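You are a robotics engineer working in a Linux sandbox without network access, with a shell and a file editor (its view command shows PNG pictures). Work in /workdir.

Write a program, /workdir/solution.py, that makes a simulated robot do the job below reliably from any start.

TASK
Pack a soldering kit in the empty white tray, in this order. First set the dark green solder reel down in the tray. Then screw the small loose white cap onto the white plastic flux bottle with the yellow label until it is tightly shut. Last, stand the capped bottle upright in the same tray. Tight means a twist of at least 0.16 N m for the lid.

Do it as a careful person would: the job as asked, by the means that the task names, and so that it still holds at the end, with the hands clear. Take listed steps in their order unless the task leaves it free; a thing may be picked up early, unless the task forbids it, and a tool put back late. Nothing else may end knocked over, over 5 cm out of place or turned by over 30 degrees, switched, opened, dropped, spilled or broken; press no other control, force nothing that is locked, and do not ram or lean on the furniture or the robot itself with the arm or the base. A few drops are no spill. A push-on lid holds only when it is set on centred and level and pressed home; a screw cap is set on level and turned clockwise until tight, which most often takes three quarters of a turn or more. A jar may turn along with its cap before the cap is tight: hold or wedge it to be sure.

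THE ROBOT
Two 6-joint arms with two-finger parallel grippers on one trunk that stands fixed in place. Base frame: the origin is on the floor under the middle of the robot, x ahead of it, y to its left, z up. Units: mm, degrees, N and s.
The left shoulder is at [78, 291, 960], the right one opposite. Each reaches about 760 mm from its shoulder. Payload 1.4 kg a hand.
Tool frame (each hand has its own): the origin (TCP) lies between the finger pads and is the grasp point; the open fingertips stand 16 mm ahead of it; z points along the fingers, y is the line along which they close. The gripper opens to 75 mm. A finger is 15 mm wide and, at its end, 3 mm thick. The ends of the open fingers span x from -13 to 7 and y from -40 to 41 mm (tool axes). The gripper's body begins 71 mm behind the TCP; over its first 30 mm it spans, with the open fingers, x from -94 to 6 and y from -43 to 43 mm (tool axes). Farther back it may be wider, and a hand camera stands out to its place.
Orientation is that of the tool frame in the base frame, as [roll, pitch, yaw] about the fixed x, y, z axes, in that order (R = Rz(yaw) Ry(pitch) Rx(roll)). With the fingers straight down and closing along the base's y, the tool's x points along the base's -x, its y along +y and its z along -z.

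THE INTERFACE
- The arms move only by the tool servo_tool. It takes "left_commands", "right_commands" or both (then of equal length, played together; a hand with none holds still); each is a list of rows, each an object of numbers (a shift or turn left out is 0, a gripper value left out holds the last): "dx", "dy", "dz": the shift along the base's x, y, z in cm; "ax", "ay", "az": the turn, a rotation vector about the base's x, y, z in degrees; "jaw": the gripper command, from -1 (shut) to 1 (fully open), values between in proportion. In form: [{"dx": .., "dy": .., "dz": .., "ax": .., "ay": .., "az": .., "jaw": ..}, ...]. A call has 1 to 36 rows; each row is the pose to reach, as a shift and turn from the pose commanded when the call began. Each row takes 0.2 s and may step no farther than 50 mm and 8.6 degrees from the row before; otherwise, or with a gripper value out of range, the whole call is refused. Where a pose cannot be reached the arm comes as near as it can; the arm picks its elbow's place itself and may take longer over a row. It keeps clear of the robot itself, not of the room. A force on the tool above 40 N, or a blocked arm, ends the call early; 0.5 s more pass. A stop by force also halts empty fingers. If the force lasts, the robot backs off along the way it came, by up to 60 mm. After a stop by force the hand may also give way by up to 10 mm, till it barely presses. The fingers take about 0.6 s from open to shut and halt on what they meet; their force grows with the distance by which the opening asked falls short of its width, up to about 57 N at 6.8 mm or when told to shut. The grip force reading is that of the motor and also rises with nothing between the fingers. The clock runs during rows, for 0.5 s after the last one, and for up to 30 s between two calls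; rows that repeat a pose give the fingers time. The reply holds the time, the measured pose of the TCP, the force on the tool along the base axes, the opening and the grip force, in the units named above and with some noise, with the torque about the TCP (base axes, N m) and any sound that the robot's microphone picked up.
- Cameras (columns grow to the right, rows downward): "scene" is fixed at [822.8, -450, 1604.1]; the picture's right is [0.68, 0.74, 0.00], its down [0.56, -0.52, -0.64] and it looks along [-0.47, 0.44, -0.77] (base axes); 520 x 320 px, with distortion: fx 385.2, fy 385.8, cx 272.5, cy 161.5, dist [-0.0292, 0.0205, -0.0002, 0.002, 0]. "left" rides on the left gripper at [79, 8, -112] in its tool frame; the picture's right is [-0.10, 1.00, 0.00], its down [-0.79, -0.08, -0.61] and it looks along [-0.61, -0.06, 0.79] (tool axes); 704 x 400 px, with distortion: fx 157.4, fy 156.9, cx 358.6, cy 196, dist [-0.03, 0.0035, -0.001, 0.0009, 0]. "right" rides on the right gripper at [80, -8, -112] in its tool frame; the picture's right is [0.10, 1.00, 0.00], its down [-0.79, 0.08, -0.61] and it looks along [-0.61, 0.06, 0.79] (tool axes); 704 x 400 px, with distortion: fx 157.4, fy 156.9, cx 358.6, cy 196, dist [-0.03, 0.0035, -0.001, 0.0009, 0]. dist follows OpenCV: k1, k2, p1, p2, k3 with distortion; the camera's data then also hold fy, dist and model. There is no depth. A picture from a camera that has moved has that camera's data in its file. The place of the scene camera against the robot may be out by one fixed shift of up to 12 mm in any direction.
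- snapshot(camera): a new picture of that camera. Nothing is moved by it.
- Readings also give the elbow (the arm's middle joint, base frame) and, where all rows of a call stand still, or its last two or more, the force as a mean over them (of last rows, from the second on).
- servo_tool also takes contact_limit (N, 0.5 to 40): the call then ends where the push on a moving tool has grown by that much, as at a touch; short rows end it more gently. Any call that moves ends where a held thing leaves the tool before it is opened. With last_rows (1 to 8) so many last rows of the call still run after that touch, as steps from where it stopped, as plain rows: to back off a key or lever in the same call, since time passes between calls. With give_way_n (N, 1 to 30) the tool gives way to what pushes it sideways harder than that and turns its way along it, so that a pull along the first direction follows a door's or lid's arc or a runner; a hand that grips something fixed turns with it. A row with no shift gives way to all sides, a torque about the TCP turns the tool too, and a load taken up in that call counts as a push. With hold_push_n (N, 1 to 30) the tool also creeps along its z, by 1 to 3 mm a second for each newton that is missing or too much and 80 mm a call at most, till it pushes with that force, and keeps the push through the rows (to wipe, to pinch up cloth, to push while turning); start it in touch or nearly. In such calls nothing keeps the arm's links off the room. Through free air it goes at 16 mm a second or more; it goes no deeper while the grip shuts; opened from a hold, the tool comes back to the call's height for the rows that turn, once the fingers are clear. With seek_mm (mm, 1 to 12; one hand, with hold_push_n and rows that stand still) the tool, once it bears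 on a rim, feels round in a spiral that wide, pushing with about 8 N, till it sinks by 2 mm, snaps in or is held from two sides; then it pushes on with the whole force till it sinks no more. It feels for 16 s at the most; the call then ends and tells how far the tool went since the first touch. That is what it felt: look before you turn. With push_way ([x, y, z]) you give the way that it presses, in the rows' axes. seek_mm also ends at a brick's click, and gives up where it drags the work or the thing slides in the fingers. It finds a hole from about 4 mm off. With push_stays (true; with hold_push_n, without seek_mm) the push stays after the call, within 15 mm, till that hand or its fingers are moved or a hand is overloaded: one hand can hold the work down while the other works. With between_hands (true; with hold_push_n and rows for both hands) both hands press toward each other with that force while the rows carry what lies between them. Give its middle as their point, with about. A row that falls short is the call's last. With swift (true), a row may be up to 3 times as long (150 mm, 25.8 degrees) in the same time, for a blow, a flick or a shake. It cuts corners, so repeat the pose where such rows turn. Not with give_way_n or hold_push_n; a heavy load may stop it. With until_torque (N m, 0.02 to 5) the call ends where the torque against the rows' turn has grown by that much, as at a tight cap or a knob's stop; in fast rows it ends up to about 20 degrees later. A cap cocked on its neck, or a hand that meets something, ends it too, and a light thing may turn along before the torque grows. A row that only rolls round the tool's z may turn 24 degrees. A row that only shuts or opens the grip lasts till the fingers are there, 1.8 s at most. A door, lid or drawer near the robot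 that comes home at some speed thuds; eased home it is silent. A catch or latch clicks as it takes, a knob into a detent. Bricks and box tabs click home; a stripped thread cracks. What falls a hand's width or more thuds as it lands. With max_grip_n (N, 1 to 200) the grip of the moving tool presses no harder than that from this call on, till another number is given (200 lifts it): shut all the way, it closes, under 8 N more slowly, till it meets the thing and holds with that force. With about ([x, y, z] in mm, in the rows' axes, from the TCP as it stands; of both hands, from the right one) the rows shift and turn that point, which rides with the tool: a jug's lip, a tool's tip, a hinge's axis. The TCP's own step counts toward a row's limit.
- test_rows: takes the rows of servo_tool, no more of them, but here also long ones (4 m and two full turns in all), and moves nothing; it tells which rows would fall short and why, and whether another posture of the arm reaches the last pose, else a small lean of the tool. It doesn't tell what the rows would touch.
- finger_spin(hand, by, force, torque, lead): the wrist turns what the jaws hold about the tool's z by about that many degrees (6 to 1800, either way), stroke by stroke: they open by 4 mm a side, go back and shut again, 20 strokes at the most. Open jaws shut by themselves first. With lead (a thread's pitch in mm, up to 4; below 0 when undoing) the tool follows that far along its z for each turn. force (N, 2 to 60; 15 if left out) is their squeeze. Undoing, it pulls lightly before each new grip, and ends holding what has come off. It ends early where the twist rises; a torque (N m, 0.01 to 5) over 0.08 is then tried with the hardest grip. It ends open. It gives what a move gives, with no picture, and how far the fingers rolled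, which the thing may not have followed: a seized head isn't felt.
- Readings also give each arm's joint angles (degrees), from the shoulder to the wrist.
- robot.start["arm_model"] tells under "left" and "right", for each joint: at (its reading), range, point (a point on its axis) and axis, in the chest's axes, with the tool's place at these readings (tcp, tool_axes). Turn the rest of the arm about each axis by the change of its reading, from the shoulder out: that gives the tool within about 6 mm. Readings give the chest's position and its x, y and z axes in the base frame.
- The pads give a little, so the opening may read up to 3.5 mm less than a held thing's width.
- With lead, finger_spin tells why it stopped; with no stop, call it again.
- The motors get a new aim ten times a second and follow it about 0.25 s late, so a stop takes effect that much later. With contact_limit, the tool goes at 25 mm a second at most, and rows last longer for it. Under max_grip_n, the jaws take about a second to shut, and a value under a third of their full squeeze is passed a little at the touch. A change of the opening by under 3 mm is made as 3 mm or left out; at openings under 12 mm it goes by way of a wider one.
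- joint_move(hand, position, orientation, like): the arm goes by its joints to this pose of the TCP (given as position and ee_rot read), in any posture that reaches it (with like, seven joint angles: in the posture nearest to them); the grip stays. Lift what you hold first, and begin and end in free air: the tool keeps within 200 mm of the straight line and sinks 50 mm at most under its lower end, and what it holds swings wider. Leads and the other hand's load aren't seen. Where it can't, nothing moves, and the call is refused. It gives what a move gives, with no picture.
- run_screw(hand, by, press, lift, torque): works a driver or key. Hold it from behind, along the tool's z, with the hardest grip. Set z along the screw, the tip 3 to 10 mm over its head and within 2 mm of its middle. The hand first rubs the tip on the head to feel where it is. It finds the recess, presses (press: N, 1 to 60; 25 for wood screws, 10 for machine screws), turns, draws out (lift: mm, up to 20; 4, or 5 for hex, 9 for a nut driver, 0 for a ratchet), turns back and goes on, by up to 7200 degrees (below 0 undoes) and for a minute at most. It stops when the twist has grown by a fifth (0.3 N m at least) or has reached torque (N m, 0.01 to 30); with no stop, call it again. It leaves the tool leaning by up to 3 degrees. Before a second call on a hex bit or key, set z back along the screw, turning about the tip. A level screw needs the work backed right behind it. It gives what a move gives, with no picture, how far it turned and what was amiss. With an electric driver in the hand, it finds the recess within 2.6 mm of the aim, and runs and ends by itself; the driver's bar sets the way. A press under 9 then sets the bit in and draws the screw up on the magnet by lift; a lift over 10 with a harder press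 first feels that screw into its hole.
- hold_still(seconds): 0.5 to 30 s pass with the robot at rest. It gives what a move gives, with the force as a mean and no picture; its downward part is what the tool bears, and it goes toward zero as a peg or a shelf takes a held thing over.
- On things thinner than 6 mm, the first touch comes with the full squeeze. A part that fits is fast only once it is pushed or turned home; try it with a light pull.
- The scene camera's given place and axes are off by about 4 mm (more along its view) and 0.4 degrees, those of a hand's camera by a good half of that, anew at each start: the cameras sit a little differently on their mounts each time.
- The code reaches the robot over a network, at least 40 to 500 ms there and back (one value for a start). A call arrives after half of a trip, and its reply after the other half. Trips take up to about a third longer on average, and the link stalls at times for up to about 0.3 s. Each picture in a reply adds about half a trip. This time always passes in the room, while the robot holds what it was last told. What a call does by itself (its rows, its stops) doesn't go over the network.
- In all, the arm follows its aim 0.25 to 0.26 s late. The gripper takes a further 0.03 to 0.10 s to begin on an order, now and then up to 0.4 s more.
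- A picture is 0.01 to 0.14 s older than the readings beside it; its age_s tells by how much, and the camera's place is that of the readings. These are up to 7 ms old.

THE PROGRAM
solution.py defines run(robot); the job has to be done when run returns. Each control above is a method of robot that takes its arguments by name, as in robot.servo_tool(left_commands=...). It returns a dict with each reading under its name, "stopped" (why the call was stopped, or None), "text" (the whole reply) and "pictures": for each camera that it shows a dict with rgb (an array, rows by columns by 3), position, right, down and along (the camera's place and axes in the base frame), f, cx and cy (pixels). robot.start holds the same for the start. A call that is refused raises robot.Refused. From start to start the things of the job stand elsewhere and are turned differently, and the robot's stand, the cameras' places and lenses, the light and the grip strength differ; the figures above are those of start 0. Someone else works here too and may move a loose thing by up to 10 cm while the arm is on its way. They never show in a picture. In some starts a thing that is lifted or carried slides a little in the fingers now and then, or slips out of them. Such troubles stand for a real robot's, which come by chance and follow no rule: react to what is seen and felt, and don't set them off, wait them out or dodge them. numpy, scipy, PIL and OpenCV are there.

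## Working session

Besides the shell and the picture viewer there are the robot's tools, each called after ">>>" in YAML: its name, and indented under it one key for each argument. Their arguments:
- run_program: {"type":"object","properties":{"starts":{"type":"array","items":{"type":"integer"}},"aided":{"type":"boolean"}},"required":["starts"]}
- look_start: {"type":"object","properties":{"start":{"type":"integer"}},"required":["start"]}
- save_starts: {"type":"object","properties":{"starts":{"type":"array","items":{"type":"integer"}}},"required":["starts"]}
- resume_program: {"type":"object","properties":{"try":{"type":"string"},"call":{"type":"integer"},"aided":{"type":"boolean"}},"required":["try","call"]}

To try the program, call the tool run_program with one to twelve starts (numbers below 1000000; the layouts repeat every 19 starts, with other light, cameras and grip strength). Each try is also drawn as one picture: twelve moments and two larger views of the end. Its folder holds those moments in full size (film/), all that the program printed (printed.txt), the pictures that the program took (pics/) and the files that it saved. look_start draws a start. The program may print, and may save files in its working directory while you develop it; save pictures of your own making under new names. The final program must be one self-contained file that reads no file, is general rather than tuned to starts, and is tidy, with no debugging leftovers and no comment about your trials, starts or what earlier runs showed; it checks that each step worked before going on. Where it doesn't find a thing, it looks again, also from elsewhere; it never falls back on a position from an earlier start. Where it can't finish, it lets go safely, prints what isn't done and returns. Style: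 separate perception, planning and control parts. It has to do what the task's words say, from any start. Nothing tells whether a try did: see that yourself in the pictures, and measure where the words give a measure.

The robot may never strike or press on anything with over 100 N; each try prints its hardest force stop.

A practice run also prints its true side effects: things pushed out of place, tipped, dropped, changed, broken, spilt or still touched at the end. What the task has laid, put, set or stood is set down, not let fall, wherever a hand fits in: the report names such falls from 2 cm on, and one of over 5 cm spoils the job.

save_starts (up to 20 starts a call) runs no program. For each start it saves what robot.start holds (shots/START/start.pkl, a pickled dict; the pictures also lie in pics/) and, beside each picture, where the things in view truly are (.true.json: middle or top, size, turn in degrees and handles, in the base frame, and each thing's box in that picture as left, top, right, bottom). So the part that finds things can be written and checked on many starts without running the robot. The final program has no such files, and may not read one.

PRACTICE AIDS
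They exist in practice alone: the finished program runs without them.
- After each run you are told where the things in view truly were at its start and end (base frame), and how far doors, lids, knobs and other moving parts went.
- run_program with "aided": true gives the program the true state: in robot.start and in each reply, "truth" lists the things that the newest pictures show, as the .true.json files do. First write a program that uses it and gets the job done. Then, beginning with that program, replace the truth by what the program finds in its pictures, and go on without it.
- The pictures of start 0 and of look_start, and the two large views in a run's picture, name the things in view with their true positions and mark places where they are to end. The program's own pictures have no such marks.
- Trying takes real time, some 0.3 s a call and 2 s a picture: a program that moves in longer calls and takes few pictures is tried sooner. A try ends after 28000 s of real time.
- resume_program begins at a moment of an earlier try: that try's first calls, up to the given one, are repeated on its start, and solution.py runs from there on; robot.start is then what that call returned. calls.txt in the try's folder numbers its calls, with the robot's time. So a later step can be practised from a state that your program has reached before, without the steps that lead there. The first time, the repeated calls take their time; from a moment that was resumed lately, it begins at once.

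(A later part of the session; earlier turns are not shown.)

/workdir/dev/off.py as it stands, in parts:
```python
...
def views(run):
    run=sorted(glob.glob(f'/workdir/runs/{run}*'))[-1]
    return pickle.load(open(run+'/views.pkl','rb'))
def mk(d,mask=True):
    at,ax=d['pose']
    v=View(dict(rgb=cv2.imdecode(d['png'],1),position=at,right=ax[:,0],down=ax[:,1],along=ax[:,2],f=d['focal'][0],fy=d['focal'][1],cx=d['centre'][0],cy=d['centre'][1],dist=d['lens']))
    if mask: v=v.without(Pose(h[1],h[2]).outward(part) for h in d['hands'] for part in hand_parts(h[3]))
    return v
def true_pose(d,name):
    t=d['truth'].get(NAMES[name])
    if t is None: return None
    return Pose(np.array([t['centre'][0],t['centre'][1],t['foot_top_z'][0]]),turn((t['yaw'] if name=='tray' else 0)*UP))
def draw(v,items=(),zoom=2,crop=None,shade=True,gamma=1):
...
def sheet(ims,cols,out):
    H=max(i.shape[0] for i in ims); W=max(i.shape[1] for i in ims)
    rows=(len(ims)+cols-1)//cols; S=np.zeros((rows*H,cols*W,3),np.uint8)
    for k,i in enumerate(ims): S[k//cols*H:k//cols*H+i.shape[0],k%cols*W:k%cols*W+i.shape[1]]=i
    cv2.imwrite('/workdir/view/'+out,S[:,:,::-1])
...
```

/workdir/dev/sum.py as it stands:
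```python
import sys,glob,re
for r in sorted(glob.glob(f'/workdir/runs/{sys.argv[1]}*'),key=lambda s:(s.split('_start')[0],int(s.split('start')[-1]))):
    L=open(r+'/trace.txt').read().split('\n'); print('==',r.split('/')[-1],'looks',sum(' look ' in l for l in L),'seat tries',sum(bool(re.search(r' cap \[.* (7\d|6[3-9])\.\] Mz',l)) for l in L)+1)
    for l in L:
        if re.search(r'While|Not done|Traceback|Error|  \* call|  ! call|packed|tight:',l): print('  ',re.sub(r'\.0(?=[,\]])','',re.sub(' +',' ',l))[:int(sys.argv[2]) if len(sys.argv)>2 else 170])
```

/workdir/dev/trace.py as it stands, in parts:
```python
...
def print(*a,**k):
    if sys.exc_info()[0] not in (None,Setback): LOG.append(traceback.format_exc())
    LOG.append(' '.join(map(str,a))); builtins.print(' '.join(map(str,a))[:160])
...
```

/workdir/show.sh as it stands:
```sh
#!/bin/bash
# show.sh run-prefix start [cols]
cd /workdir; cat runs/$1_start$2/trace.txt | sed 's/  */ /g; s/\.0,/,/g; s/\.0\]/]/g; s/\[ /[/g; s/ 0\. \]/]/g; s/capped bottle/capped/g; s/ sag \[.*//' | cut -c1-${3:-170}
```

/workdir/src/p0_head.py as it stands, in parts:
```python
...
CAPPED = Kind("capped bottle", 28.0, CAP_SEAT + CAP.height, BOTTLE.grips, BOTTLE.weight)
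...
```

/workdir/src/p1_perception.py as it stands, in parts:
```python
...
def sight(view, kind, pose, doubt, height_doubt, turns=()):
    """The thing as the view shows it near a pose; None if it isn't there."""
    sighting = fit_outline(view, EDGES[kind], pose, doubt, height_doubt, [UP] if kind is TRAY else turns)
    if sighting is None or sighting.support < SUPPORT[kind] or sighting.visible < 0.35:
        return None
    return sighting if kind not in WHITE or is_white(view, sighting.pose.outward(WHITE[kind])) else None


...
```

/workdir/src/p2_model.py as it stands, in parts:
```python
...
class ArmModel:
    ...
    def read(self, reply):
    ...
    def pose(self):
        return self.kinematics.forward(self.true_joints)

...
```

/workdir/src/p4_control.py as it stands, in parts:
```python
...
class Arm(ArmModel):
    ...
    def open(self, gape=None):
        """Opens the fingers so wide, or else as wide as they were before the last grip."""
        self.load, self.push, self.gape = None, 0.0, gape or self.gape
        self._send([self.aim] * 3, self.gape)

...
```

>>> run_program:
  starts: [33,36,37,45,46,47,48,49,50,51,52,53]
  aided: true

```text
start 33: the program ran to its end; ended at 243 s after 142 calls; force stops 0; side effects: none; picture: runs/031_start33/film.png
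truly, at the start (base frame, mm): solder reel middle [578.0, -311.0, 772.0], turned -159.0 degrees; parts tray middle [500.0, -67.0, 765.0], turned 123.0 degrees; flux bottle middle [477.0, 151.0, 814.0], turned -34.0 degrees; lid middle [519.0, 220.0, 758.0], turned -90.0 degrees
truly, at the end (base frame, mm): solder reel middle [456.0, -96.0, 776.0], turned -134.0 degrees; parts tray middle [500.0, -67.0, 765.0], turned 123.0 degrees; flux bottle middle [525.0, -34.0, 818.0], turned -59.0 degrees; lid middle [525.0, -34.0, 877.0], turned 29.0 degrees
truly, parts that move: inspect button slides from 0 (shut) to 3 (open) mm: -0 at the start, -0 to -0 on the way, -0 at the end; read code button slides from 0 (shut) to 3 (open) mm: -0 at the start, -0 to -0 on the way, -0 at the end; tester hood turns from 0 (shut) to 92 (open) degrees: -0 at the start, -0 to -0 on the way, -0 at the end; test button slides from 0 (shut) to 3 (open) mm: -0 at the start, -0 to -0 on the way, -0 at the end; tool drawer slides from 0 (shut) to 380 (open) mm: 0 at the start, 0 to 0 on the way, 0 at the end; spares drawer slides from 0 (shut) to 380 (open) mm: 0 at the start, 0 to 0 on the way, 0 at the end; calibrate button slides from 0 (shut) to 3 (open) mm: -0 at the start, -0 to -0 on the way, -0 at the end; stock cupboard door turns from 0 (shut) to 110 (open) degrees: 0 at the start, 0 to 0 on the way, 0 at the end
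The cap is tight: both hands felt at least 0.65 N m.
The kit is packed.

start 36: the program ran to its end; ended at 287 s after 171 calls; force stops 0; side effects: none; picture: runs/031_start36/film.png
truly, at the start (base frame, mm): solder reel middle [558.0, -274.0, 772.0], turned -151.0 degrees; parts tray middle [517.0, -125.0, 765.0], turned -97.0 degrees; flux bottle middle [548.0, 192.0, 814.0], turned -65.0 degrees; lid middle [472.0, 220.0, 758.0], turned -90.0 degrees
truly, at the end (base frame, mm): solder reel middle [564.0, -127.0, 776.0], turned 165.0 degrees; parts tray middle [517.0, -125.0, 765.0], turned -97.0 degrees; flux bottle middle [475.0, -135.0, 818.0], turned -105.0 degrees; lid middle [475.0, -135.0, 877.0], turned -17.0 degrees
truly, parts that move: tester hood turns from 0 (shut) to 92 (open) degrees: -0 at the start, -0 to -0 on the way, -0 at the end; tool drawer slides from 0 (shut) to 380 (open) mm: 0 at the start, 0 to 0 on the way, 0 at the end; test button slides from 0 (shut) to 3 (open) mm: -0 at the start, -0 to -0 on the way, -0 at the end; spares drawer slides from 0 (shut) to 380 (open) mm: 0 at the start, 0 to 0 on the way, 0 at the end; inspect button slides from 0 (shut) to 3 (open) mm: -0 at the start, -0 to -0 on the way, -0 at the end; read code button slides from 0 (shut) to 3 (open) mm: -0 at the start, -0 to -0 on the way, -0 at the end; calibrate button slides from 0 (shut) to 3 (open) mm: -0 at the start, -0 to -0 on the way, -0 at the end; stock cupboard door turns from 0 (shut) to 110 (open) degrees: 0 at the start, 0 to 0 on the way, 0 at the end
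The cap is tight: both hands felt at least 0.39 N m.
The kit is packed.

start 37: the program ran to its end; ended at 291 s after 170 calls; force stops 0; side effects: none; picture: runs/031_start37/film.png
truly, at the start (base frame, mm): solder reel middle [542.0, -199.0, 772.0], turned 134.0 degrees; parts tray middle [499.0, -60.0, 765.0], turned -90.0 degrees; flux bottle middle [472.0, 140.0, 814.0], turned -119.0 degrees; lid middle [469.0, 270.0, 758.0], turned -90.0 degrees
truly, at the end (base frame, mm): solder reel middle [546.0, -62.0, 776.0], turned 109.0 degrees; parts tray middle [499.0, -60.0, 765.0], turned -90.0 degrees; flux bottle middle [455.0, -44.0, 818.0], turned -147.0 degrees; lid middle [455.0, -44.0, 877.0], turned 21.0 degrees
truly, parts that move: tester hood turns from 0 (shut) to 92 (open) degrees: -0 at the start, -0 to -0 on the way, -0 at the end; test button slides from 0 (shut) to 3 (open) mm: -0 at the start, -0 to -0 on the way, -0 at the end; tool drawer slides from 0 (shut) to 380 (open) mm: 0 at the start, 0 to 0 on the way, 0 at the end; spares drawer slides from 0 (shut) to 380 (open) mm: 0 at the start, 0 to 0 on the way, 0 at the end; inspect button slides from 0 (shut) to 3 (open) mm: -0 at the start, -0 to -0 on the way, -0 at the end; read code button slides from 0 (shut) to 3 (open) mm: -0 at the start, -0 to -0 on the way, -0 at the end; stock cupboard door turns from 0 (shut) to 110 (open) degrees: 0 at the start, 0 to 0 on the way, 0 at the end
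The cap is tight: both hands felt at least 0.48 N m.
The kit is packed.

start 45: the program ran to its end; ended at 314 s after 173 calls; force stops 0; side effects: none; picture: runs/031_start45/film.png
truly, at the start (base frame, mm): solder reel middle [359.0, -295.0, 772.0], turned 176.0 degrees; parts tray middle [394.0, -55.0, 765.0], turned 0.0 degrees; flux bottle middle [488.0, 184.0, 814.0], turned -68.0 degrees; lid middle [416.0, 220.0, 758.0], turned -90.0 degrees; power board middle [691.0, 255.0, 781.0], turned -92.0 degrees; power board middle [691.0, 182.0, 781.0], turned -90.0 degrees; calibration plate middle [641.0, 45.0, 757.0], turned -86.0 degrees; power board middle [691.0, 328.0, 781.0], turned -89.0 degrees; board tray middle [691.0, 255.0, 761.0], turned -90.0 degrees; plug-in relay middle [709.0, 244.0, 771.0], turned -92.0 degrees; inspect button middle [672.0, 440.0, 808.0], slid to -0.0 (shut 0.0, open 3.0)
truly, at the end (base frame, mm): solder reel middle [388.0, -107.0, 776.0], turned -158.0 degrees; parts tray middle [394.0, -55.0, 765.0], turned 0.0 degrees; flux bottle middle [394.0, -16.0, 818.0], turned -103.0 degrees; lid middle [394.0, -16.0, 877.0], turned -11.0 degrees; test button middle [655.0, -410.0, 794.0], slid to -0.0 (shut 0.0, open 3.0); tester hood middle [673.0, -265.0, 837.0], turned to -0.0 degrees (shut 0.0, open 92.0); inspect button middle [672.0, 440.0, 808.0], slid to -0.0 (shut 0.0, open 3.0)
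truly, parts that move: inspect button slides from 0 (shut) to 3 (open) mm: -0 at the start, -0 to -0 on the way, -0 at the end; read code button slides from 0 (shut) to 3 (open) mm: -0 at the start, -0 to -0 on the way, -0 at the end; calibrate button slides from 0 (shut) to 3 (open) mm: -0 at the start, -0 to -0 on the way, -0 at the end; tester hood turns from 0 (shut) to 92 (open) degrees: -0 at the start, -0 to -0 on the way, -0 at the end; test button slides from 0 (shut) to 3 (open) mm: -0 at the start, -0 to -0 on the way, -0 at the end; tool drawer slides from 0 (shut) to 380 (open) mm: 0 at the start, 0 to 0 on the way, 0 at the end; spares drawer slides from 0 (shut) to 380 (open) mm: 0 at the start, 0 to 0 on the way, 0 at the end; stock cupboard door turns from 0 (shut) to 110 (open) degrees: 0 at the start, 0 to 0 on the way, 0 at the end
The cap is tight: both hands felt at least 0.51 N m.
The kit is packed.

start 46: the program ran to its end; ended at 262 s after 148 calls; force stops 0; side effects: none; picture: runs/031_start46/film.png
truly, at the start (base frame, mm): solder reel middle [434.0, -451.0, 772.0], turned -53.0 degrees; parts tray middle [550.0, -182.0, 765.0], turned 173.0 degrees; flux bottle middle [428.0, 43.0, 814.0], turned -112.0 degrees; lid middle [490.0, 167.0, 758.0], turned -90.0 degrees; tester hood middle [723.0, -265.0, 837.0], turned to -0.0 degrees (shut 0.0, open 92.0)
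truly, at the end (base frame, mm): solder reel middle [543.0, -229.0, 776.0], turned 38.0 degrees; parts tray middle [550.0, -182.0, 765.0], turned 173.0 degrees; flux bottle middle [572.0, -144.0, 818.0], turned -123.0 degrees; lid middle [572.0, -144.0, 877.0], turned 56.0 degrees
truly, parts that move: tester hood turns from 0 (shut) to 92 (open) degrees: -0 at the start, -0 to -0 on the way, -0 at the end; inspect button slides from 0 (shut) to 3 (open) mm: -0 at the start, -0 to -0 on the way, -0 at the end; read code button slides from 0 (shut) to 3 (open) mm: -0 at the start, -0 to -0 on the way, -0 at the end; test button slides from 0 (shut) to 3 (open) mm: -0 at the start, -0 to -0 on the way, -0 at the end; tool drawer slides from 0 (shut) to 380 (open) mm: 0 at the start, 0 to 0 on the way, 0 at the end; spares drawer slides from 0 (shut) to 380 (open) mm: 0 at the start, 0 to 0 on the way, 0 at the end
The cap is tight: both hands felt at least 0.57 N m.
The kit is packed.

start 47: the program ran to its end; ended at 339 s after 185 calls; force stops 0; side effects: none; picture: runs/031_start47/film.png
truly, at the start (base frame, mm): solder reel middle [675.0, -319.0, 772.0], turned 104.0 degrees; parts tray middle [521.0, -131.0, 765.0], turned -142.0 degrees; flux bottle middle [489.0, 124.0, 814.0], turned 175.0 degrees; lid middle [570.0, 270.0, 758.0], turned -90.0 degrees
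truly, at the end (base frame, mm): solder reel middle [546.0, -169.0, 776.0], turned 120.0 degrees; parts tray middle [521.0, -131.0, 765.0], turned -142.0 degrees; flux bottle middle [480.0, -103.0, 818.0], turned 145.0 degrees; lid middle [480.0, -103.0, 877.0], turned -62.0 degrees
truly, parts that move: tester hood turns from 0 (shut) to 92 (open) degrees: -0 at the start, -0 to -0 on the way, -0 at the end; test button slides from 0 (shut) to 3 (open) mm: -0 at the start, -0 to -0 on the way, -0 at the end; tool drawer slides from 0 (shut) to 380 (open) mm: 0 at the start, 0 to 0 on the way, 0 at the end; spares drawer slides from 0 (shut) to 380 (open) mm: 0 at the start, 0 to 0 on the way, 0 at the end; inspect button slides from 0 (shut) to 3 (open) mm: -0 at the start, -0 to -0 on the way, -0 at the end; read code button slides from 0 (shut) to 3 (open) mm: -0 at the start, -0 to -0 on the way, -0 at the end; calibrate button slides from 0 (shut) to 3 (open) mm: -0 at the start, -0 to -0 on the way, -0 at the end
While trying to set the reel down in the tray: the reel is no longer where it was.
The cap is tight: both hands felt at least 0.51 N m.
The kit is packed.

start 48: the program ran to its end; ended at 289 s after 182 calls; force stops 0; side effects: none; picture: runs/031_start48/film.png
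truly, at the start (base frame, mm): solder reel middle [525.0, -397.0, 772.0], turned -44.0 degrees; parts tray middle [524.0, -86.0, 765.0], turned 169.0 degrees; flux bottle middle [398.0, 141.0, 814.0], turned 144.0 degrees; lid middle [490.0, 214.0, 758.0], turned -90.0 degrees
truly, at the end (base frame, mm): solder reel middle [514.0, -136.0, 776.0], turned 51.0 degrees; parts tray middle [524.0, -86.0, 765.0], turned 169.0 degrees; flux bottle middle [516.0, -43.0, 818.0], turned 124.0 degrees; lid middle [516.0, -43.0, 877.0], turned 51.0 degrees
truly, parts that move: inspect button slides from 0 (shut) to 3 (open) mm: -0 at the start, -0 to -0 on the way, -0 at the end; tester hood turns from 0 (shut) to 92 (open) degrees: -0 at the start, -0 to -0 on the way, -0 at the end; test button slides from 0 (shut) to 3 (open) mm: -0 at the start, -0 to -0 on the way, -0 at the end; tool drawer slides from 0 (shut) to 380 (open) mm: 0 at the start, 0 to 0 on the way, 0 at the end; belt speed dial turns from -90 (shut) to 90 (open) degrees: 0 at the start, 0 to 0 on the way, 0 at the end; spares drawer slides from 0 (shut) to 380 (open) mm: 0 at the start, 0 to 0 on the way, 0 at the end; read code button slides from 0 (shut) to 3 (open) mm: -0 at the start, -0 to -0 on the way, -0 at the end
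While trying to set the reel down in the tray: the right arm was stopped: stopped in row 9 (right hand): the held thing left the tool; the commanded pose is now
While trying to set the reel down in the tray: the reel is no longer where it was.
The cap is tight: both hands felt at least 0.33 N m.
The kit is packed.

start 49: the program ran to its end; ended at 782 s after 417 calls; force stops 0; side effects: none; picture: runs/031_start49/film.png
truly, at the start (base frame, mm): solder reel middle [560.0, -228.0, 772.0], turned -153.0 degrees; parts tray middle [486.0, -13.0, 765.0], turned -85.0 degrees; flux bottle middle [496.0, 170.0, 814.0], turned 95.0 degrees; lid middle [490.0, 239.0, 758.0], turned -90.0 degrees
truly, at the end (base frame, mm): solder reel middle [433.0, -19.0, 776.0], turned -145.0 degrees; parts tray middle [486.0, -13.0, 765.0], turned -85.0 degrees; flux bottle middle [526.0, -11.0, 818.0], turned 172.0 degrees
truly, parts that move: inspect button slides from 0 (shut) to 3 (open) mm: -0 at the start, -0 to -0 on the way, -0 at the end; tester hood turns from 0 (shut) to 92 (open) degrees: -0 at the start, -0 to -0 on the way, -0 at the end; test button slides from 0 (shut) to 3 (open) mm: -0 at the start, -0 to -0 on the way, -0 at the end; tool drawer slides from 0 (shut) to 380 (open) mm: 0 at the start, 0 to 0 on the way, 0 at the end; spares drawer slides from 0 (shut) to 380 (open) mm: 0 at the start, 0 to 0 on the way, 0 at the end; read code button slides from 0 (shut) to 3 (open) mm: -0 at the start, -0 to -0 on the way, -0 at the end
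While trying to screw the cap tightly onto the bottle: the bottle hasn't come up with its cap.
While trying to screw the cap tightly onto the bottle: the right hand has missed the capped bottle.
While trying to screw the cap tightly onto the bottle: the right hand has missed the capped bottle.
While trying to screw the cap tightly onto the bottle: the right hand has missed the capped bottle.
The cap is tight: both hands felt at least 0.36 N m.
The kit is packed.

start 50: the program ran to its end; ended at 334 s after 178 calls; force stops 0; side effects: none; picture: runs/031_start50/film.png
truly, at the start (base frame, mm): solder reel middle [511.0, -243.0, 772.0], turned 41.0 degrees; parts tray middle [466.0, 17.0, 765.0], turned -179.0 degrees; flux bottle middle [502.0, 196.0, 814.0], turned 130.0 degrees; lid middle [419.0, 270.0, 758.0], turned -90.0 degrees; calibration plate middle [644.0, 95.0, 757.0], turned -86.0 degrees; power board middle [694.0, 232.0, 781.0], turned -90.0 degrees; power board middle [694.0, 305.0, 781.0], turned -92.0 degrees; board tray middle [694.0, 305.0, 761.0], turned -90.0 degrees
truly, at the end (base frame, mm): solder reel middle [471.0, -24.0, 776.0], turned 108.0 degrees; parts tray middle [466.0, 17.0, 765.0], turned -179.0 degrees; flux bottle middle [483.0, 67.0, 818.0], turned 86.0 degrees; lid middle [483.0, 67.0, 877.0], turned -26.0 degrees
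truly, parts that move: inspect button slides from 0 (shut) to 3 (open) mm: -0 at the start, -0 to -0 on the way, -0 at the end; tester hood turns from 0 (shut) to 92 (open) degrees: -0 at the start, -0 to -0 on the way, -0 at the end; test button slides from 0 (shut) to 3 (open) mm: -0 at the start, -0 to -0 on the way, -0 at the end; tool drawer slides from 0 (shut) to 380 (open) mm: 0 at the start, 0 to 0 on the way, 0 at the end; spares drawer slides from 0 (shut) to 380 (open) mm: 0 at the start, 0 to 0 on the way, 0 at the end; read code button slides from 0 (shut) to 3 (open) mm: -0 at the start, -0 to -0 on the way, -0 at the end; stock cupboard door turns from 0 (shut) to 110 (open) degrees: 0 at the start, 0 to 0 on the way, 0 at the end
While trying to set the reel down in the tray: the reel is no longer where it was.
The cap is tight: both hands felt at least 0.45 N m.
The kit is packed.

start 51: the program ran to its end; ended at 319 s after 174 calls; force stops 0; side effects: none; picture: runs/031_start51/film.png
truly, at the start (base frame, mm): solder reel middle [387.0, -293.0, 772.0], turned 91.0 degrees; parts tray middle [420.0, -118.0, 765.0], turned -58.0 degrees; flux bottle middle [480.0, 130.0, 814.0], turned 147.0 degrees; lid middle [394.0, 170.0, 758.0], turned -90.0 degrees; test button middle [655.0, -460.0, 794.0], slid to -0.0 (shut 0.0, open 3.0)
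truly, at the end (base frame, mm): solder reel middle [373.0, -147.0, 776.0], turned 35.0 degrees; parts tray middle [420.0, -118.0, 765.0], turned -58.0 degrees; flux bottle middle [455.0, -100.0, 818.0], turned 17.0 degrees; lid middle [455.0, -100.0, 877.0], turned -127.0 degrees; tester hood middle [673.0, -315.0, 837.0], turned to -0.0 degrees (shut 0.0, open 92.0); inspect button middle [672.0, 390.0, 808.0], slid to -0.0 (shut 0.0, open 3.0); test button middle [655.0, -460.0, 794.0], slid to -0.0 (shut 0.0, open 3.0)
truly, parts that move: test button slides from 0 (shut) to 3 (open) mm: -0 at the start, -0 to -0 on the way, -0 at the end; inspect button slides from 0 (shut) to 3 (open) mm: -0 at the start, -0 to -0 on the way, -0 at the end; read code button slides from 0 (shut) to 3 (open) mm: -0 at the start, -0 to -0 on the way, -0 at the end; calibrate button slides from 0 (shut) to 3 (open) mm: -0 at the start, -0 to -0 on the way, -0 at the end; blue bar lamp switch turns from -35 (shut) to 35 (open) degrees: 35 at the start, 35 to 35 on the way, 35 at the end; tester hood turns from 0 (shut) to 92 (open) degrees: -0 at the start, -0 to -0 on the way, -0 at the end; tool drawer slides from 0 (shut) to 380 (open) mm: 0 at the start, 0 to 0 on the way, 0 at the end; spares drawer slides from 0 (shut) to 380 (open) mm: 0 at the start, 0 to 0 on the way, 0 at the end
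The cap is tight: both hands felt at least 0.42 N m.
The kit is packed.

start 52: the program ran to its end; ended at 239 s after 146 calls; force stops 0; side effects: none; picture: runs/031_start52/film.png
truly, at the start (base frame, mm): solder reel middle [578.0, -311.0, 772.0], turned -159.0 degrees; parts tray middle [500.0, -67.0, 765.0], turned 123.0 degrees; flux bottle middle [477.0, 151.0, 814.0], turned -34.0 degrees; lid middle [519.0, 220.0, 758.0], turned -90.0 degrees
truly, at the end (base frame, mm): solder reel middle [459.0, -93.0, 776.0], turned -131.0 degrees; parts tray middle [500.0, -67.0, 765.0], turned 123.0 degrees; flux bottle middle [543.0, -60.0, 818.0], turned -59.0 degrees; lid middle [543.0, -60.0, 877.0], turned 30.0 degrees
truly, parts that move: inspect button slides from 0 (shut) to 3 (open) mm: -0 at the start, -0 to -0 on the way, -0 at the end; read code button slides from 0 (shut) to 3 (open) mm: -0 at the start, -0 to -0 on the way, -0 at the end; tester hood turns from 0 (shut) to 92 (open) degrees: -0 at the start, -0 to -0 on the way, -0 at the end; test button slides from 0 (shut) to 3 (open) mm: -0 at the start, -0 to -0 on the way, -0 at the end; tool drawer slides from 0 (shut) to 380 (open) mm: 0 at the start, 0 to 0 on the way, 0 at the end; spares drawer slides from 0 (shut) to 380 (open) mm: 0 at the start, 0 to 0 on the way, 0 at the end; calibrate button slides from 0 (shut) to 3 (open) mm: -0 at the start, -0 to -0 on the way, -0 at the end
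The cap is tight: both hands felt at least 0.49 N m.
The kit is packed.

start 53: the program ran to its end; ended at 429 s after 246 calls; force stops 0; side effects: none; picture: runs/031_start53/film.png
truly, at the start (base frame, mm): solder reel middle [384.0, -204.0, 772.0], turned 51.0 degrees; parts tray middle [430.0, -38.0, 765.0], turned 86.0 degrees; flux bottle middle [402.0, 142.0, 814.0], turned 150.0 degrees; lid middle [415.0, 270.0, 758.0], turned -90.0 degrees; calibration plate middle [640.0, 95.0, 757.0], turned -86.0 degrees; test button middle [655.0, -360.0, 794.0], slid to -0.0 (shut 0.0, open 3.0)
truly, at the end (base frame, mm): solder reel middle [472.0, -42.0, 776.0], turned 111.0 degrees; parts tray middle [430.0, -38.0, 765.0], turned 86.0 degrees; flux bottle middle [382.0, -54.0, 818.0], turned 117.0 degrees; lid middle [382.0, -54.0, 877.0], turned -51.0 degrees; test button middle [655.0, -360.0, 794.0], slid to -0.0 (shut 0.0, open 3.0)
truly, parts that move: test button slides from 0 (shut) to 3 (open) mm: -0 at the start, -0 to -0 on the way, -0 at the end; inspect button slides from 0 (shut) to 3 (open) mm: -0 at the start, -0 to -0 on the way, -0 at the end; read code button slides from 0 (shut) to 3 (open) mm: -0 at the start, -0 to -0 on the way, -0 at the end; tester hood turns from 0 (shut) to 92 (open) degrees: -0 at the start, -0 to -0 on the way, -0 at the end; tool drawer slides from 0 (shut) to 380 (open) mm: 0 at the start, 0 to 0 on the way, 0 at the end; spares drawer slides from 0 (shut) to 380 (open) mm: 0 at the start, 0 to 0 on the way, 0 at the end; calibrate button slides from 0 (shut) to 3 (open) mm: -0 at the start, -0 to -0 on the way, -0 at the end
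While trying to set the reel down in the tray: the right arm was stopped: stopped in row 3 (right hand): the held thing left the tool; the commanded pose is now
While trying to set the reel down in the tray: the reel is no longer where it was.
While trying to set the reel down in the tray: the right arm was stopped: stopped in row 3 (right hand): the held thing left the tool; the commanded pose is now
While trying to set the reel down in the tray: the reel is no longer where it was.
The cap is tight: both hands felt at least 0.41 N m.
The kit is packed.
```

```bash
cd /workdir && python3 dev/sum.py 031 130 | grep -v "While\|packed\|tight" | head -60; ./show.sh 031 49 150 | grep -n "seat_cap" | head
```

```text
== 031_start33 looks 40 seat tries 5
== 031_start36 looks 47 seat tries 5
    90.8 * call 60 flux bottle [492, 135, 814] tilt 0 yaw -73.0
    175.6 * call 107 flux bottle [494, 137, 815] tilt 4 yaw -78.0
    175.6 * call 107 lid [497, 139, 875] tilt 4 yaw 45.0
    180.6 * call 108 flux bottle [490, 134, 814] tilt 0 yaw -78.0
    180.6 * call 108 lid [490, 134, 874] tilt 0 yaw 45.0
    227.0 * call 137 lid [493, 135, 873] tilt 0 yaw 9.0
    254.9 * call 150 flux bottle [494, 136, 814] tilt 0 yaw -79.0
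== 031_start37 looks 46 seat tries 2
== 031_start45 looks 48 seat tries 3
    59.6 * call 39 solder reel [388, -107, 776] tilt 0 yaw -158.0
== 031_start46 looks 38 seat tries 3
== 031_start47 looks 53 seat tries 3
    199.6 * call 115 flux bottle [466, 134, 814] tilt 0 yaw 170.0
    230.6 * call 128 lid [471, 132, 874] tilt 2 yaw -4.0
    279.2 * call 154 lid [468, 137, 873] tilt 0 yaw -41.0
    304.9 * call 165 flux bottle [468, 138, 814] tilt 0 yaw 166.0
== 031_start48 looks 47 seat tries 4
    41.1 ! call 27 ['stopped in row 9 (right hand): the held thing left the tool; the commanded pose is now the measured one']
    55.7 * call 36 solder reel [602, -251, 772] tilt 0 yaw -64.0
    152.2 * call 103 flux bottle [394, 137, 814] tilt 1 yaw 144.0
== 031_start49 looks 78 seat tries 2
    148.2 * call 83 flux bottle [500, 167, 814] tilt 1 yaw 90.0
    148.2 * call 83 lid [500, 167, 874] tilt 1 yaw 47.0
    331.2 * call 175 lid [498, 167, 874] tilt 0 yaw 145.0
    419.9 * call 224 lid [501, 174, 874] tilt 0 yaw 26.0
    636.2 * call 342 flux bottle [502, 177, 814] tilt 0 yaw -28.0
    636.2 * call 342 lid [502, 177, 874] tilt 0 yaw -94.0
== 031_start50 looks 48 seat tries 5
    31.1 * call 14 solder reel [441, -245, 772] tilt 0 yaw 44.0
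    79.5 * call 46 solder reel [471, -24, 776] tilt 0 yaw 108.0
    265.6 * call 142 lid [446, 195, 873] tilt 0 yaw 7.0
    324.3 * call 173 lid [483, 67, 877] tilt 0 yaw -26.0
== 031_start51 looks 42 seat tries 4
== 031_start52 looks 40 seat tries 5
    184.9 * call 112 lid [474, 149, 873] tilt 0 yaw 47.0
== 031_start53 looks 64 seat tries 3
    50.2 ! call 30 ['stopped in row 3 (right hand): the held thing left the tool; the commanded pose is now the measured one']
    66.7 * call 39 solder reel [387, -243, 772] tilt 0 yaw 85.0
    99.5 ! call 61 ['stopped in row 3 (right hand): the held thing left the tool; the commanded pose is now the measured one']
    153.4 * call 96 solder reel [388, -239, 772] tilt 0 yaw 88.0
    416.9 * call 241 flux bottle [382, -54, 818] tilt 0 yaw 117.0
    416.9 * call 241 lid [382, -54, 877] tilt 0 yaw -51.0
56: 103.4 seat_cap 68.30982950811804 [63]
```

```bash
cd /workdir && ./show.sh 031 49 150 | awk '/seat_cap/{f=1} f' | head -120
```

```text
 103.4 seat_cap 68.30982950811804 [63]
 103.4 look 24 left cap[0.9 -0.4 -0. ] bottle[0.8 -1.7] | load [-0.7 -0.1 16. ] tilt -0.1
 108.9 cap [-0.3 -0.9 -1.7] az 68 rel 192.0 [0. -1. 67.] Mz 0.0 -0.08
 108.9 press_cap 872.0 [65]
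 110.8 cap [-0.1 -0.2 3.2] az 68 rel 192.0 [0. 0. 62.] Mz -0.02 0.03
 110.8 look 25 left cap[0.4 -1.5 -0.5] bottle[-0.2 -2.3] tray[-0.5 -0.3] | load [-0.7 -0.1 16. ] tilt -0.1
 110.8 screw [67]
 112.7 # call 68 in hand [-1.4 -0.2 67. ] tilt 0 believed [-0.8 -0. 66.5] z 750.0 w 26.6
 112.7 cap [0. 1.5 -2. ] az 68 rel 192.0 [0. 0. 62.] Mz -0.02 -0.03
 118.4 cap [0.7 1.5 -1.5] az -52 rel 74.0 [0. -1. 61.] Mz 0.12 -0.03
 119.9 # call 70 in hand [-1.3 -1.1 69.8] tilt 1 believed [-0.8 -0. 66.5] z 750.0 w 26.6
 119.9 release_cap [70]
 121.4 grip_cap 68.20218687404586 [71]
 126.3 look 26 left capped[0.3 -1.2] tray[-0.2 0.1] 
 128.2 close_on cap [74]
 130.1 width 26.6
 130.1 screw [75]
 131.4 # call 76 in hand [0.1 0.8 70.2] tilt 0 believed [-0.3 -0.1 70. ] z 750.0 w 26.6
 131.4 cap [0.7 0.9 -2.3] az 68 rel 73.0 [0. 0. 61.] Mz 0.03 -0.01
 137.1 cap [-0.8 0.7 -2. ] az -51 rel 317.0 [0. 0. 60.] Mz 0.05 -0.02
 138.6 release_cap [78]
 140.1 tighten [79]
 140.1 grip_cap 53.06148173661558 [79]
 144.5 look 27 left capped[0.1 -0.5] 
 146.5 close_on cap [82]
 148.2 * call 83 flux bottle [500, 167, 814] tilt 1 yaw 90.0
 148.2 * call 83 lid [500, 167, 874] tilt 1 yaw 47.0
 148.2 width 26.6
 148.2 raise_by_cap 23.061481736615583 [83]
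 149.5 travel right [394.2 122.8 900. ] [84]
 163.3 # call 87 in hand [0.2 1. 72.7] tilt 1 believed [0.1 -0.2 69.9] z 750.0 w 26.6
 171.5 close_on capped [93]
 173.2 width 54.4
 173.2 twist [94]
 174.7 cap [0.4 -0.7 -0.1] az 47 rel 311.0 [0. 0. 60.] Mz 0.07 -0.02
 176.3 cap [-0.5 -0.7] az 42 rel 306.0 [0. 0. 60.] Mz 0.15 -0.06
 177.8 cap [-0.1 -0.9] az 36 rel 300.0 [0. 0. 60.] Mz 0.19 -0.07
 179.3 cap [0.8 -1.2 0.1] az 30 rel 294.0 [0. 0. 60.] Mz 0.24 -0.1
 180.2 cap [-0.1 -0.3 -2.4] az 31 rel 294.0 [1. 1. 60.] Mz -0.02 -0.02
 180.2 withdraw_holding_hand 23.061481736615583 [99]
 190.5 cap [-1. 0.4 -0.7] az 31 rel 294.0 [1. 0. 60.] Mz 0.01 0.08
 191.6 release_cap [105]
 193.1 grip_cap 68.15168967728493 [106]
 195.3 look 30 left capped[0.3 -1.6] tray[-0.1 -0.] 
 197.1 close_on cap [109]
 198.8 width 26.6
 198.8 screw [110]
 200.1 # call 111 in hand [-0.6 -0.2 68.6] tilt 0 believed [-0.5 0.3 68.7] z 750.0 w 26.6
 200.1 cap [-0.4 0.8 -2.7] az 68 rel 295.0 [-1. 0. 60.] Mz 0.08 0.08
 205.9 cap [0.2 0.3 -1.6] az -51 rel 294.0 [0. 0. 60.] Mz 0.18 0.0
 207.4 # call 113 in hand [1.4 -0.3 72.5] tilt 0 believed [-0.5 0.3 68.7] z 750.0 w 26.6
 207.4 release_cap [113]
 209.0 tighten [114]
 209.0 grip_cap 41.04109639532185 [114]
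 212.9 look 31 left capped[-0.1 -0.9] 
 215.0 close_on cap [117]
 216.7 width 26.6
 216.7 raise_by_cap 11.041096395321851 [118]
 218.0 travel right [382. 144.2 900. ] [119]
 221.0 # call 121 in hand [-1.1 0.5 72.5] tilt 0 believed [-0.7 -0.2 69.2] z 750.0 w 26.6
 225.6 withdraw_holding_hand 11.041096395321851 [124]
While trying to screw the cap tightly onto the bottle: the bottle hasn't come up with its cap.
 230.4 recover [127]
 230.4 put_back left [127]
 230.4 set_down left [494.4 165.1 750. ] 41.36620355751207 [127]
 235.4 cap [-1.3 0.3 0.2] az 42 rel 294.0 [0. 0. 60.] Mz -0.02 0.04
 243.8 look 33 scene capped[2.3 -0.8] reel[2. 0.8] tray[-0.1 -0.] 
 243.8 travel left [270. 380. 1000.] [137]
 250.1 travel right [270. -380. 1000.] [138]
 260.0 look 34 scene capped[2.3 -0.7] reel[1.9 0.8] tray[-0.1 -0.] 
 260.0 cap_bottle [141]
 260.0 make_capping_room capped [141]
 260.0 grip_cap 68.03447923499901 [141]
 261.8 travel left [494.3 167.3 913. ] [142]
 267.1 look 35 left capped[0.4 -3.6] 
 270.5 look 36 left capped[0.3 -3.3] 
 272.8 close_on cap [148]
 274.7 width 26.6
 274.7 screw [149]
 276.0 # call 150 in hand [-2. 0.7 70.9] tilt 0 believed [-0. -0.2 71.5] z 750.0 w 26.6
 276.0 cap [0.1 0.5 -3.1] az 68 rel 294.0 [0. 0. 60.] Mz 0.02 -0.02
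 281.7 # call 151 in hand [0.4 0.3 72.4] tilt 0 believed [-0. -0.2 71.5] z 750.0 w 26.6
 281.7 cap [-0.3 0.1 -1.6] az -52 rel 295.0 [0. 0. 60.] Mz 0.11 -0.03
 283.2 # call 152 in hand [-0.9 -1.4 74.4] tilt 0 believed [-0. -0.2 71.5] z 750.0 w 26.6
 283.2 release_cap [152]
 284.8 tighten [153]
 284.8 grip_cap 41.136910475699224 [153]
 288.7 look 37 left capped[-0.3 -0.4] 
 290.8 close_on cap [156]
 292.5 width 26.3
 292.5 raise_by_cap 11.136910475699224 [157]
 293.8 travel right [380.8 141.6 900. ] [158]
 308.2 # call 161 in hand [-0.8 -0.2 70.1] tilt 0 believed [-0.3 0.2 67.6] z 751.0 w 26.3
 316.3 close_on capped [167]
 318.0 withdraw_holding_hand 11.136910475699224 [168]
While trying to screw the cap tightly onto the bottle: the right hand has missed the capped.
 323.5 recover [171]
 323.5 put_back left [171]
 323.5 set_down left [493.3 164. 750. ] 41.93871438935943 [171]
 328.6 cap [0.2 0.3 -0.1] az 42 rel 295.0 [-2. -1. 59.] Mz 0.02 0.06
 329.7 # call 174 in hand [-3.1 0.5 69.6] tilt 2 believed [-0.3 0.2 67.6] z 749.0 w 26.3
 331.2 * call 175 lid [498, 167, 874] tilt 0 yaw 145.0
 337.1 look 40 scene capped[1.4 -1.1] reel[1.8 0.8] tray[0. -0. 0.] 
 337.1 travel left [270. 380. 1000.] [181]
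 343.5 travel right [270. -380. 1000.] [182]
 353.4 look 41 scene capped[2.2 -0.9] reel[1.8 0.8] tray[0. -0. 0.] 
 353.4 cap_bottle [185]
 353.4 make_capping_room capped [185]
 353.4 transfer capped [185]
 353.4 take capped [185]
 355.4 travel left [500.2 166.1 913. ] [186]
 360.2 look 42 left capped[-0.3 -0.1] reel[2.1 -2.] tray[-0. -0.1] 
 363.2 look 43 left capped[-0.4 0.3] reel[2.1 -1.5] tray[-0. -0.2] 
 368.4 look 44 left capped[-0.6 0.6] reel[1.1 -0.5] tray[-0. -0.2] 
 370.4 close_on capped [196]
 371.9 width 53.3
 371.9 leave left [197]
 373.3 # call 198 in hand [-0.2 -1.3 0.7] tilt 0 believed [-2.4 0. -0.9] z 750.0 w 53.3
 375.9 look 45 left capped[-0.6 1.3 -0.5] reel[-0.2 -0.1] tray[0.1 -0.3] | load [52.2 0.1 38. ] tilt 54.9
 377.7 # call 202 in hand [-1.5 -1.9 3.2] tilt 0 believed [-2.2 0.1 -0.3] z 761.0 w 53.3
```

```bash
cd /workdir && ./show.sh 031 49 150 | awk '/seat_cap/{f=1} f' | tail -n +121 | grep -v "look\|# call" | head -120; cat > /tmp/d6.py <<'EOF'
exec(open('/workdir/dev/off.py').read())
V=views('031_start49'); ims=[]
for i,d in enumerate(V):
    if d['cam']=='right' and i>20:
        v=mk(d); t=true_pose(d,'bottle'); s=sight(v,CAPPED,t,15,4); s2=sight(v,CAPPED,t,4,2)
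        print(i,d['n'],t.at,d['hands'][1][1],s and (s.pose.at-t.at,round(s.support,2),round(s.visible,2)),s2 and (s2.pose.at-t.at,round(s2.support,2),round(s2.visible,2)))
        ims.append(draw(v,[(CAPPED,t,(0,255,0))]+([(CAPPED,s.pose,(255,0,0))] if s else []),zoom=2,crop=((352,150),130)))
sheet(ims,4,'a.png')
EOF
python3 /tmp/d6.py
```

```text
 377.7 set_down left [496. 180. 750.] -15.364033232076975 [203]
 386.5 grip_cap 69.70045686622865 [209]
 388.4 travel left [497. 180.2 913. ] [210]
 399.3 close_on cap [215]
 401.4 width 26.6
 401.4 screw [216]
 402.7 cap [-0.8 2.2 -3.8] az 69 rel 294.0 [0. -1. 60.] Mz 0.05 -0.06
 408.5 cap [-0.1 -0.3 -2.1] az -50 rel 295.0 [-1. 0. 60.] Mz 0.13 -0.05
 410.1 release_cap [219]
 411.6 tighten [220]
 411.6 grip_cap 53.48259657026985 [220]
 418.0 close_on cap [223]
 419.9 * call 224 lid [501, 174, 874] tilt 0 yaw 26.0
 419.9 width 26.3
 419.9 raise_by_cap 23.48259657026985 [224]
 421.2 travel right [395.7 130.7 900. ] [225]
 447.2 close_on capped [237]
 448.7 withdraw_holding_hand 23.48259657026985 [238]
While trying to screw the cap tightly onto the bottle: the right hand has missed the capped.
 453.8 recover [241]
 453.8 put_back left [241]
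 453.8 set_down left [502. 175.8 750. ] 53.385289835374735 [241]
 458.6 cap [0.3 0.1 -1. ] az 53 rel 294.0 [0. 0. 60.] Mz 0.03 0.09
 467.0 travel left [270. 380. 1000.] [251]
 473.4 travel right [270. -380. 1000.] [252]
 482.6 cap_bottle [255]
 482.6 make_capping_room capped [255]
 482.6 transfer capped [255]
 482.6 take capped [255]
 484.6 travel left [503.8 172.4 913. ] [256]
 496.9 close_on capped [264]
 498.4 width 53.3
 498.4 leave left [265]
 502.8 set_down left [496. 180. 750.] -15.364033232076975 [270]
 511.6 grip_cap 69.56800880588065 [276]
 513.6 travel left [496. 179.4 913. ] [277]
 526.1 close_on cap [283]
 527.8 width 26.6
 527.8 screw [284]
 529.1 cap [-0.1 0.4 -2.8] az 69 rel 294.0 [0. -1. 60.] Mz 0.04 0.0
 534.8 cap [-0.7 -0. -1.4] az -50 rel 295.0 [0. 0. 60.] Mz 0.11 -0.03
 536.4 release_cap [287]
 537.9 tighten [288]
 537.9 grip_cap 53.6174714510156 [288]
 544.3 close_on cap [291]
 546.2 width 26.6
 546.2 raise_by_cap 23.617471451015597 [292]
 547.6 travel right [393.3 133. 900. ] [293]
 572.6 close_on capped [304]
 574.1 withdraw_holding_hand 23.617471451015597 [305]
While trying to screw the cap tightly onto the bottle: the right hand has missed the capped.
 579.2 recover [308]
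 579.2 put_back left [308]
 579.2 set_down left [499.8 177.5 750. ] 54.33986635620208 [308]
 584.4 cap [-0.2 -0.1 -0.4] az 54 rel 294.0 [1. 0. 60.] Mz -0.04 0.04
 592.8 travel left [270. 380. 1000.] [318]
 599.0 travel right [270. -380. 1000.] [319]
 608.2 cap_bottle [322]
 608.2 make_capping_room capped [322]
 608.2 transfer capped [322]
 608.2 take capped [322]
 610.2 travel left [500.7 176.4 913. ] [323]
 621.0 close_on capped [330]
 622.5 width 53.3
 622.5 leave left [331]
 629.5 set_down left [496. 180. 750.] -15.364033232076975 [338]
 636.2 * call 342 flux bottle [502, 177, 814] tilt 0 yaw -28.0
 636.2 * call 342 lid [502, 177, 874] tilt 0 yaw -94.0
 638.7 grip_cap 69.619983668428 [344]
 640.6 travel left [501.5 178.4 913. ] [345]
 657.0 close_on cap [354]
 658.7 width 26.6
 658.7 screw [355]
 660.0 cap [-1.8 1.9 -2.6] az 69 rel 294.0 [-1. 1. 60.] Mz 0.1 -0.04
 665.7 cap [1.7 2.5 -1.6] az -50 rel 294.0 [0. 0. 60.] Mz 0.11 -0.03
 667.3 release_cap [358]
 668.8 tighten [359]
 668.8 grip_cap 53.36185665911693 [359]
 675.2 close_on cap [362]
 677.1 width 26.6
 677.1 raise_by_cap 23.36185665911693 [363]
 678.5 travel right [398.6 134.9 900. ] [364]
 700.5 close_on capped [373]
 702.0 width 53.6
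 702.0 twist [374]
 703.5 cap [1.3 -1.6 -0.6] az 49 rel 290.0 [0. 1. 60.] Mz 0.26 -0.14
 705.0 cap [1.2 -2.3 0.1] az 44 rel 285.0 [0. 1. 59.] Mz 0.34 -0.19
 706.6 cap [2.4 -3.6 0.4] az 39 rel 281.0 [0. 1. 60.] Mz 0.53 -0.39
 707.5 cap [0.5 -0.7 0.5] az 39 rel 281.0 [0. 1. 60.] Mz 0.08 -0.14
 707.5 withdraw_holding_hand 23.36185665911693 [378]
 718.0 cap [0.5 -0.3 -0.6] az 39 rel 281.0 [0. 0. 60.] Mz -0.02 0.08
 719.1 release_cap [384]
The cap is tight: both hands felt at least 0.36 N m.
 721.9 pack capped [386]
 721.9 transfer capped [386]
 721.9 take capped [386]
 721.9 travel right [270. -380. 1000.] [386]
 736.0 travel left [503.3 178.1 913. ] [389]
 753.7 close_on capped [398]
 755.2 width 53.3
 755.2 leave left [399]
 765.3 set_down left [526.3 -10.1 754. ] -53.6095036013106 [408]
 774.2 finish [414]
 774.2 travel left [270. 380. 1000.] [414]
The kit is packed.
 781.0 edge 368.0 offsets [-0.2 0.2 0.4 2.5 0.2 -3.9 -3.8 3.3 2.7 11.4 -1.9 1.3] [-0.4 0.2 0.1 -3.1 -0.5 -0.7 0.6 0.6 -0.5 -11.9 1.6 0.1] [-5.2 -6.1 0
28 90 [499. 167. 784.] [444.26 144.42 838.73] (array([-9.12, -5.94, -1.62]), 0.67, 0.87) (array([-9.07, -5.91, -1.62]), 0.65, 0.87)
29 92 [499. 167. 784.] [461.31 148.8  841.17] (array([-5.41, -4.71, -0.21]), 0.62, 0.87) (array([-5.38, -4.7 , -0.21]), 0.62, 0.87)
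32 124 [494. 167. 784.] [436.75 154.9  839.42] (array([-6.8 , -1.83, -1.71]), 0.64, 0.86) (array([-6.87, -1.86, -1.71]), 0.67, 0.86)
38 164 [493. 164. 783.] [435.73 150.82 839.74] (array([-5.93, -1.85, -0.15]), 0.53, 0.86) (array([-0.44,  0.15,  4.34]), 0.71, 0.87)
39 166 [493. 164. 783.] [456.85 156.69 840.64] (array([-8.02, -2.25,  0.22]), 0.55, 0.86) (array([-8.28, -2.42,  0.24]), 0.62, 0.86)
51 234 [500. 176. 782.] [445.61 151.99 839.33] (array([-2.14, -0.9 , -9.04]), 0.63, 0.89) (array([-2.25, -1.01,  0.47]), 0.65, 0.86)
52 236 [500. 176. 782.] [455.39 153.17 840.23] (array([-15.16, -10.99,  -1.86]), 0.58, 0.88) (array([-1.34, -0.77,  0.7 ]), 0.59, 0.87)
64 299 [499. 177. 785.] [444.06 156.31 840.16] (array([-11.79,  -7.18,  -1.41]), 0.72, 0.87) (array([-2.96, -0.75, -1.35]), 0.7, 0.87)
65 302 [499. 177. 785.] [458.71 158.37 839.82] (array([-0.76,  0.98,  5.05]), 0.82, 0.87) (array([-1.  ,  0.91,  4.92]), 0.77, 0.87)
77 370 [502. 176. 784.] [448.62 156.94 838.85] (array([-7.65, -4.43, -1.42]), 0.8, 0.87) (array([-7.55, -4.39, -1.41]), 0.78, 0.87)
78 372 [502. 176. 784.] [465.3  159.81 840.02] (array([-7.54, -5.44, -0.69]), 0.63, 0.87) (array([-7.48, -5.4 , -0.69]), 0.62, 0.87)
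```

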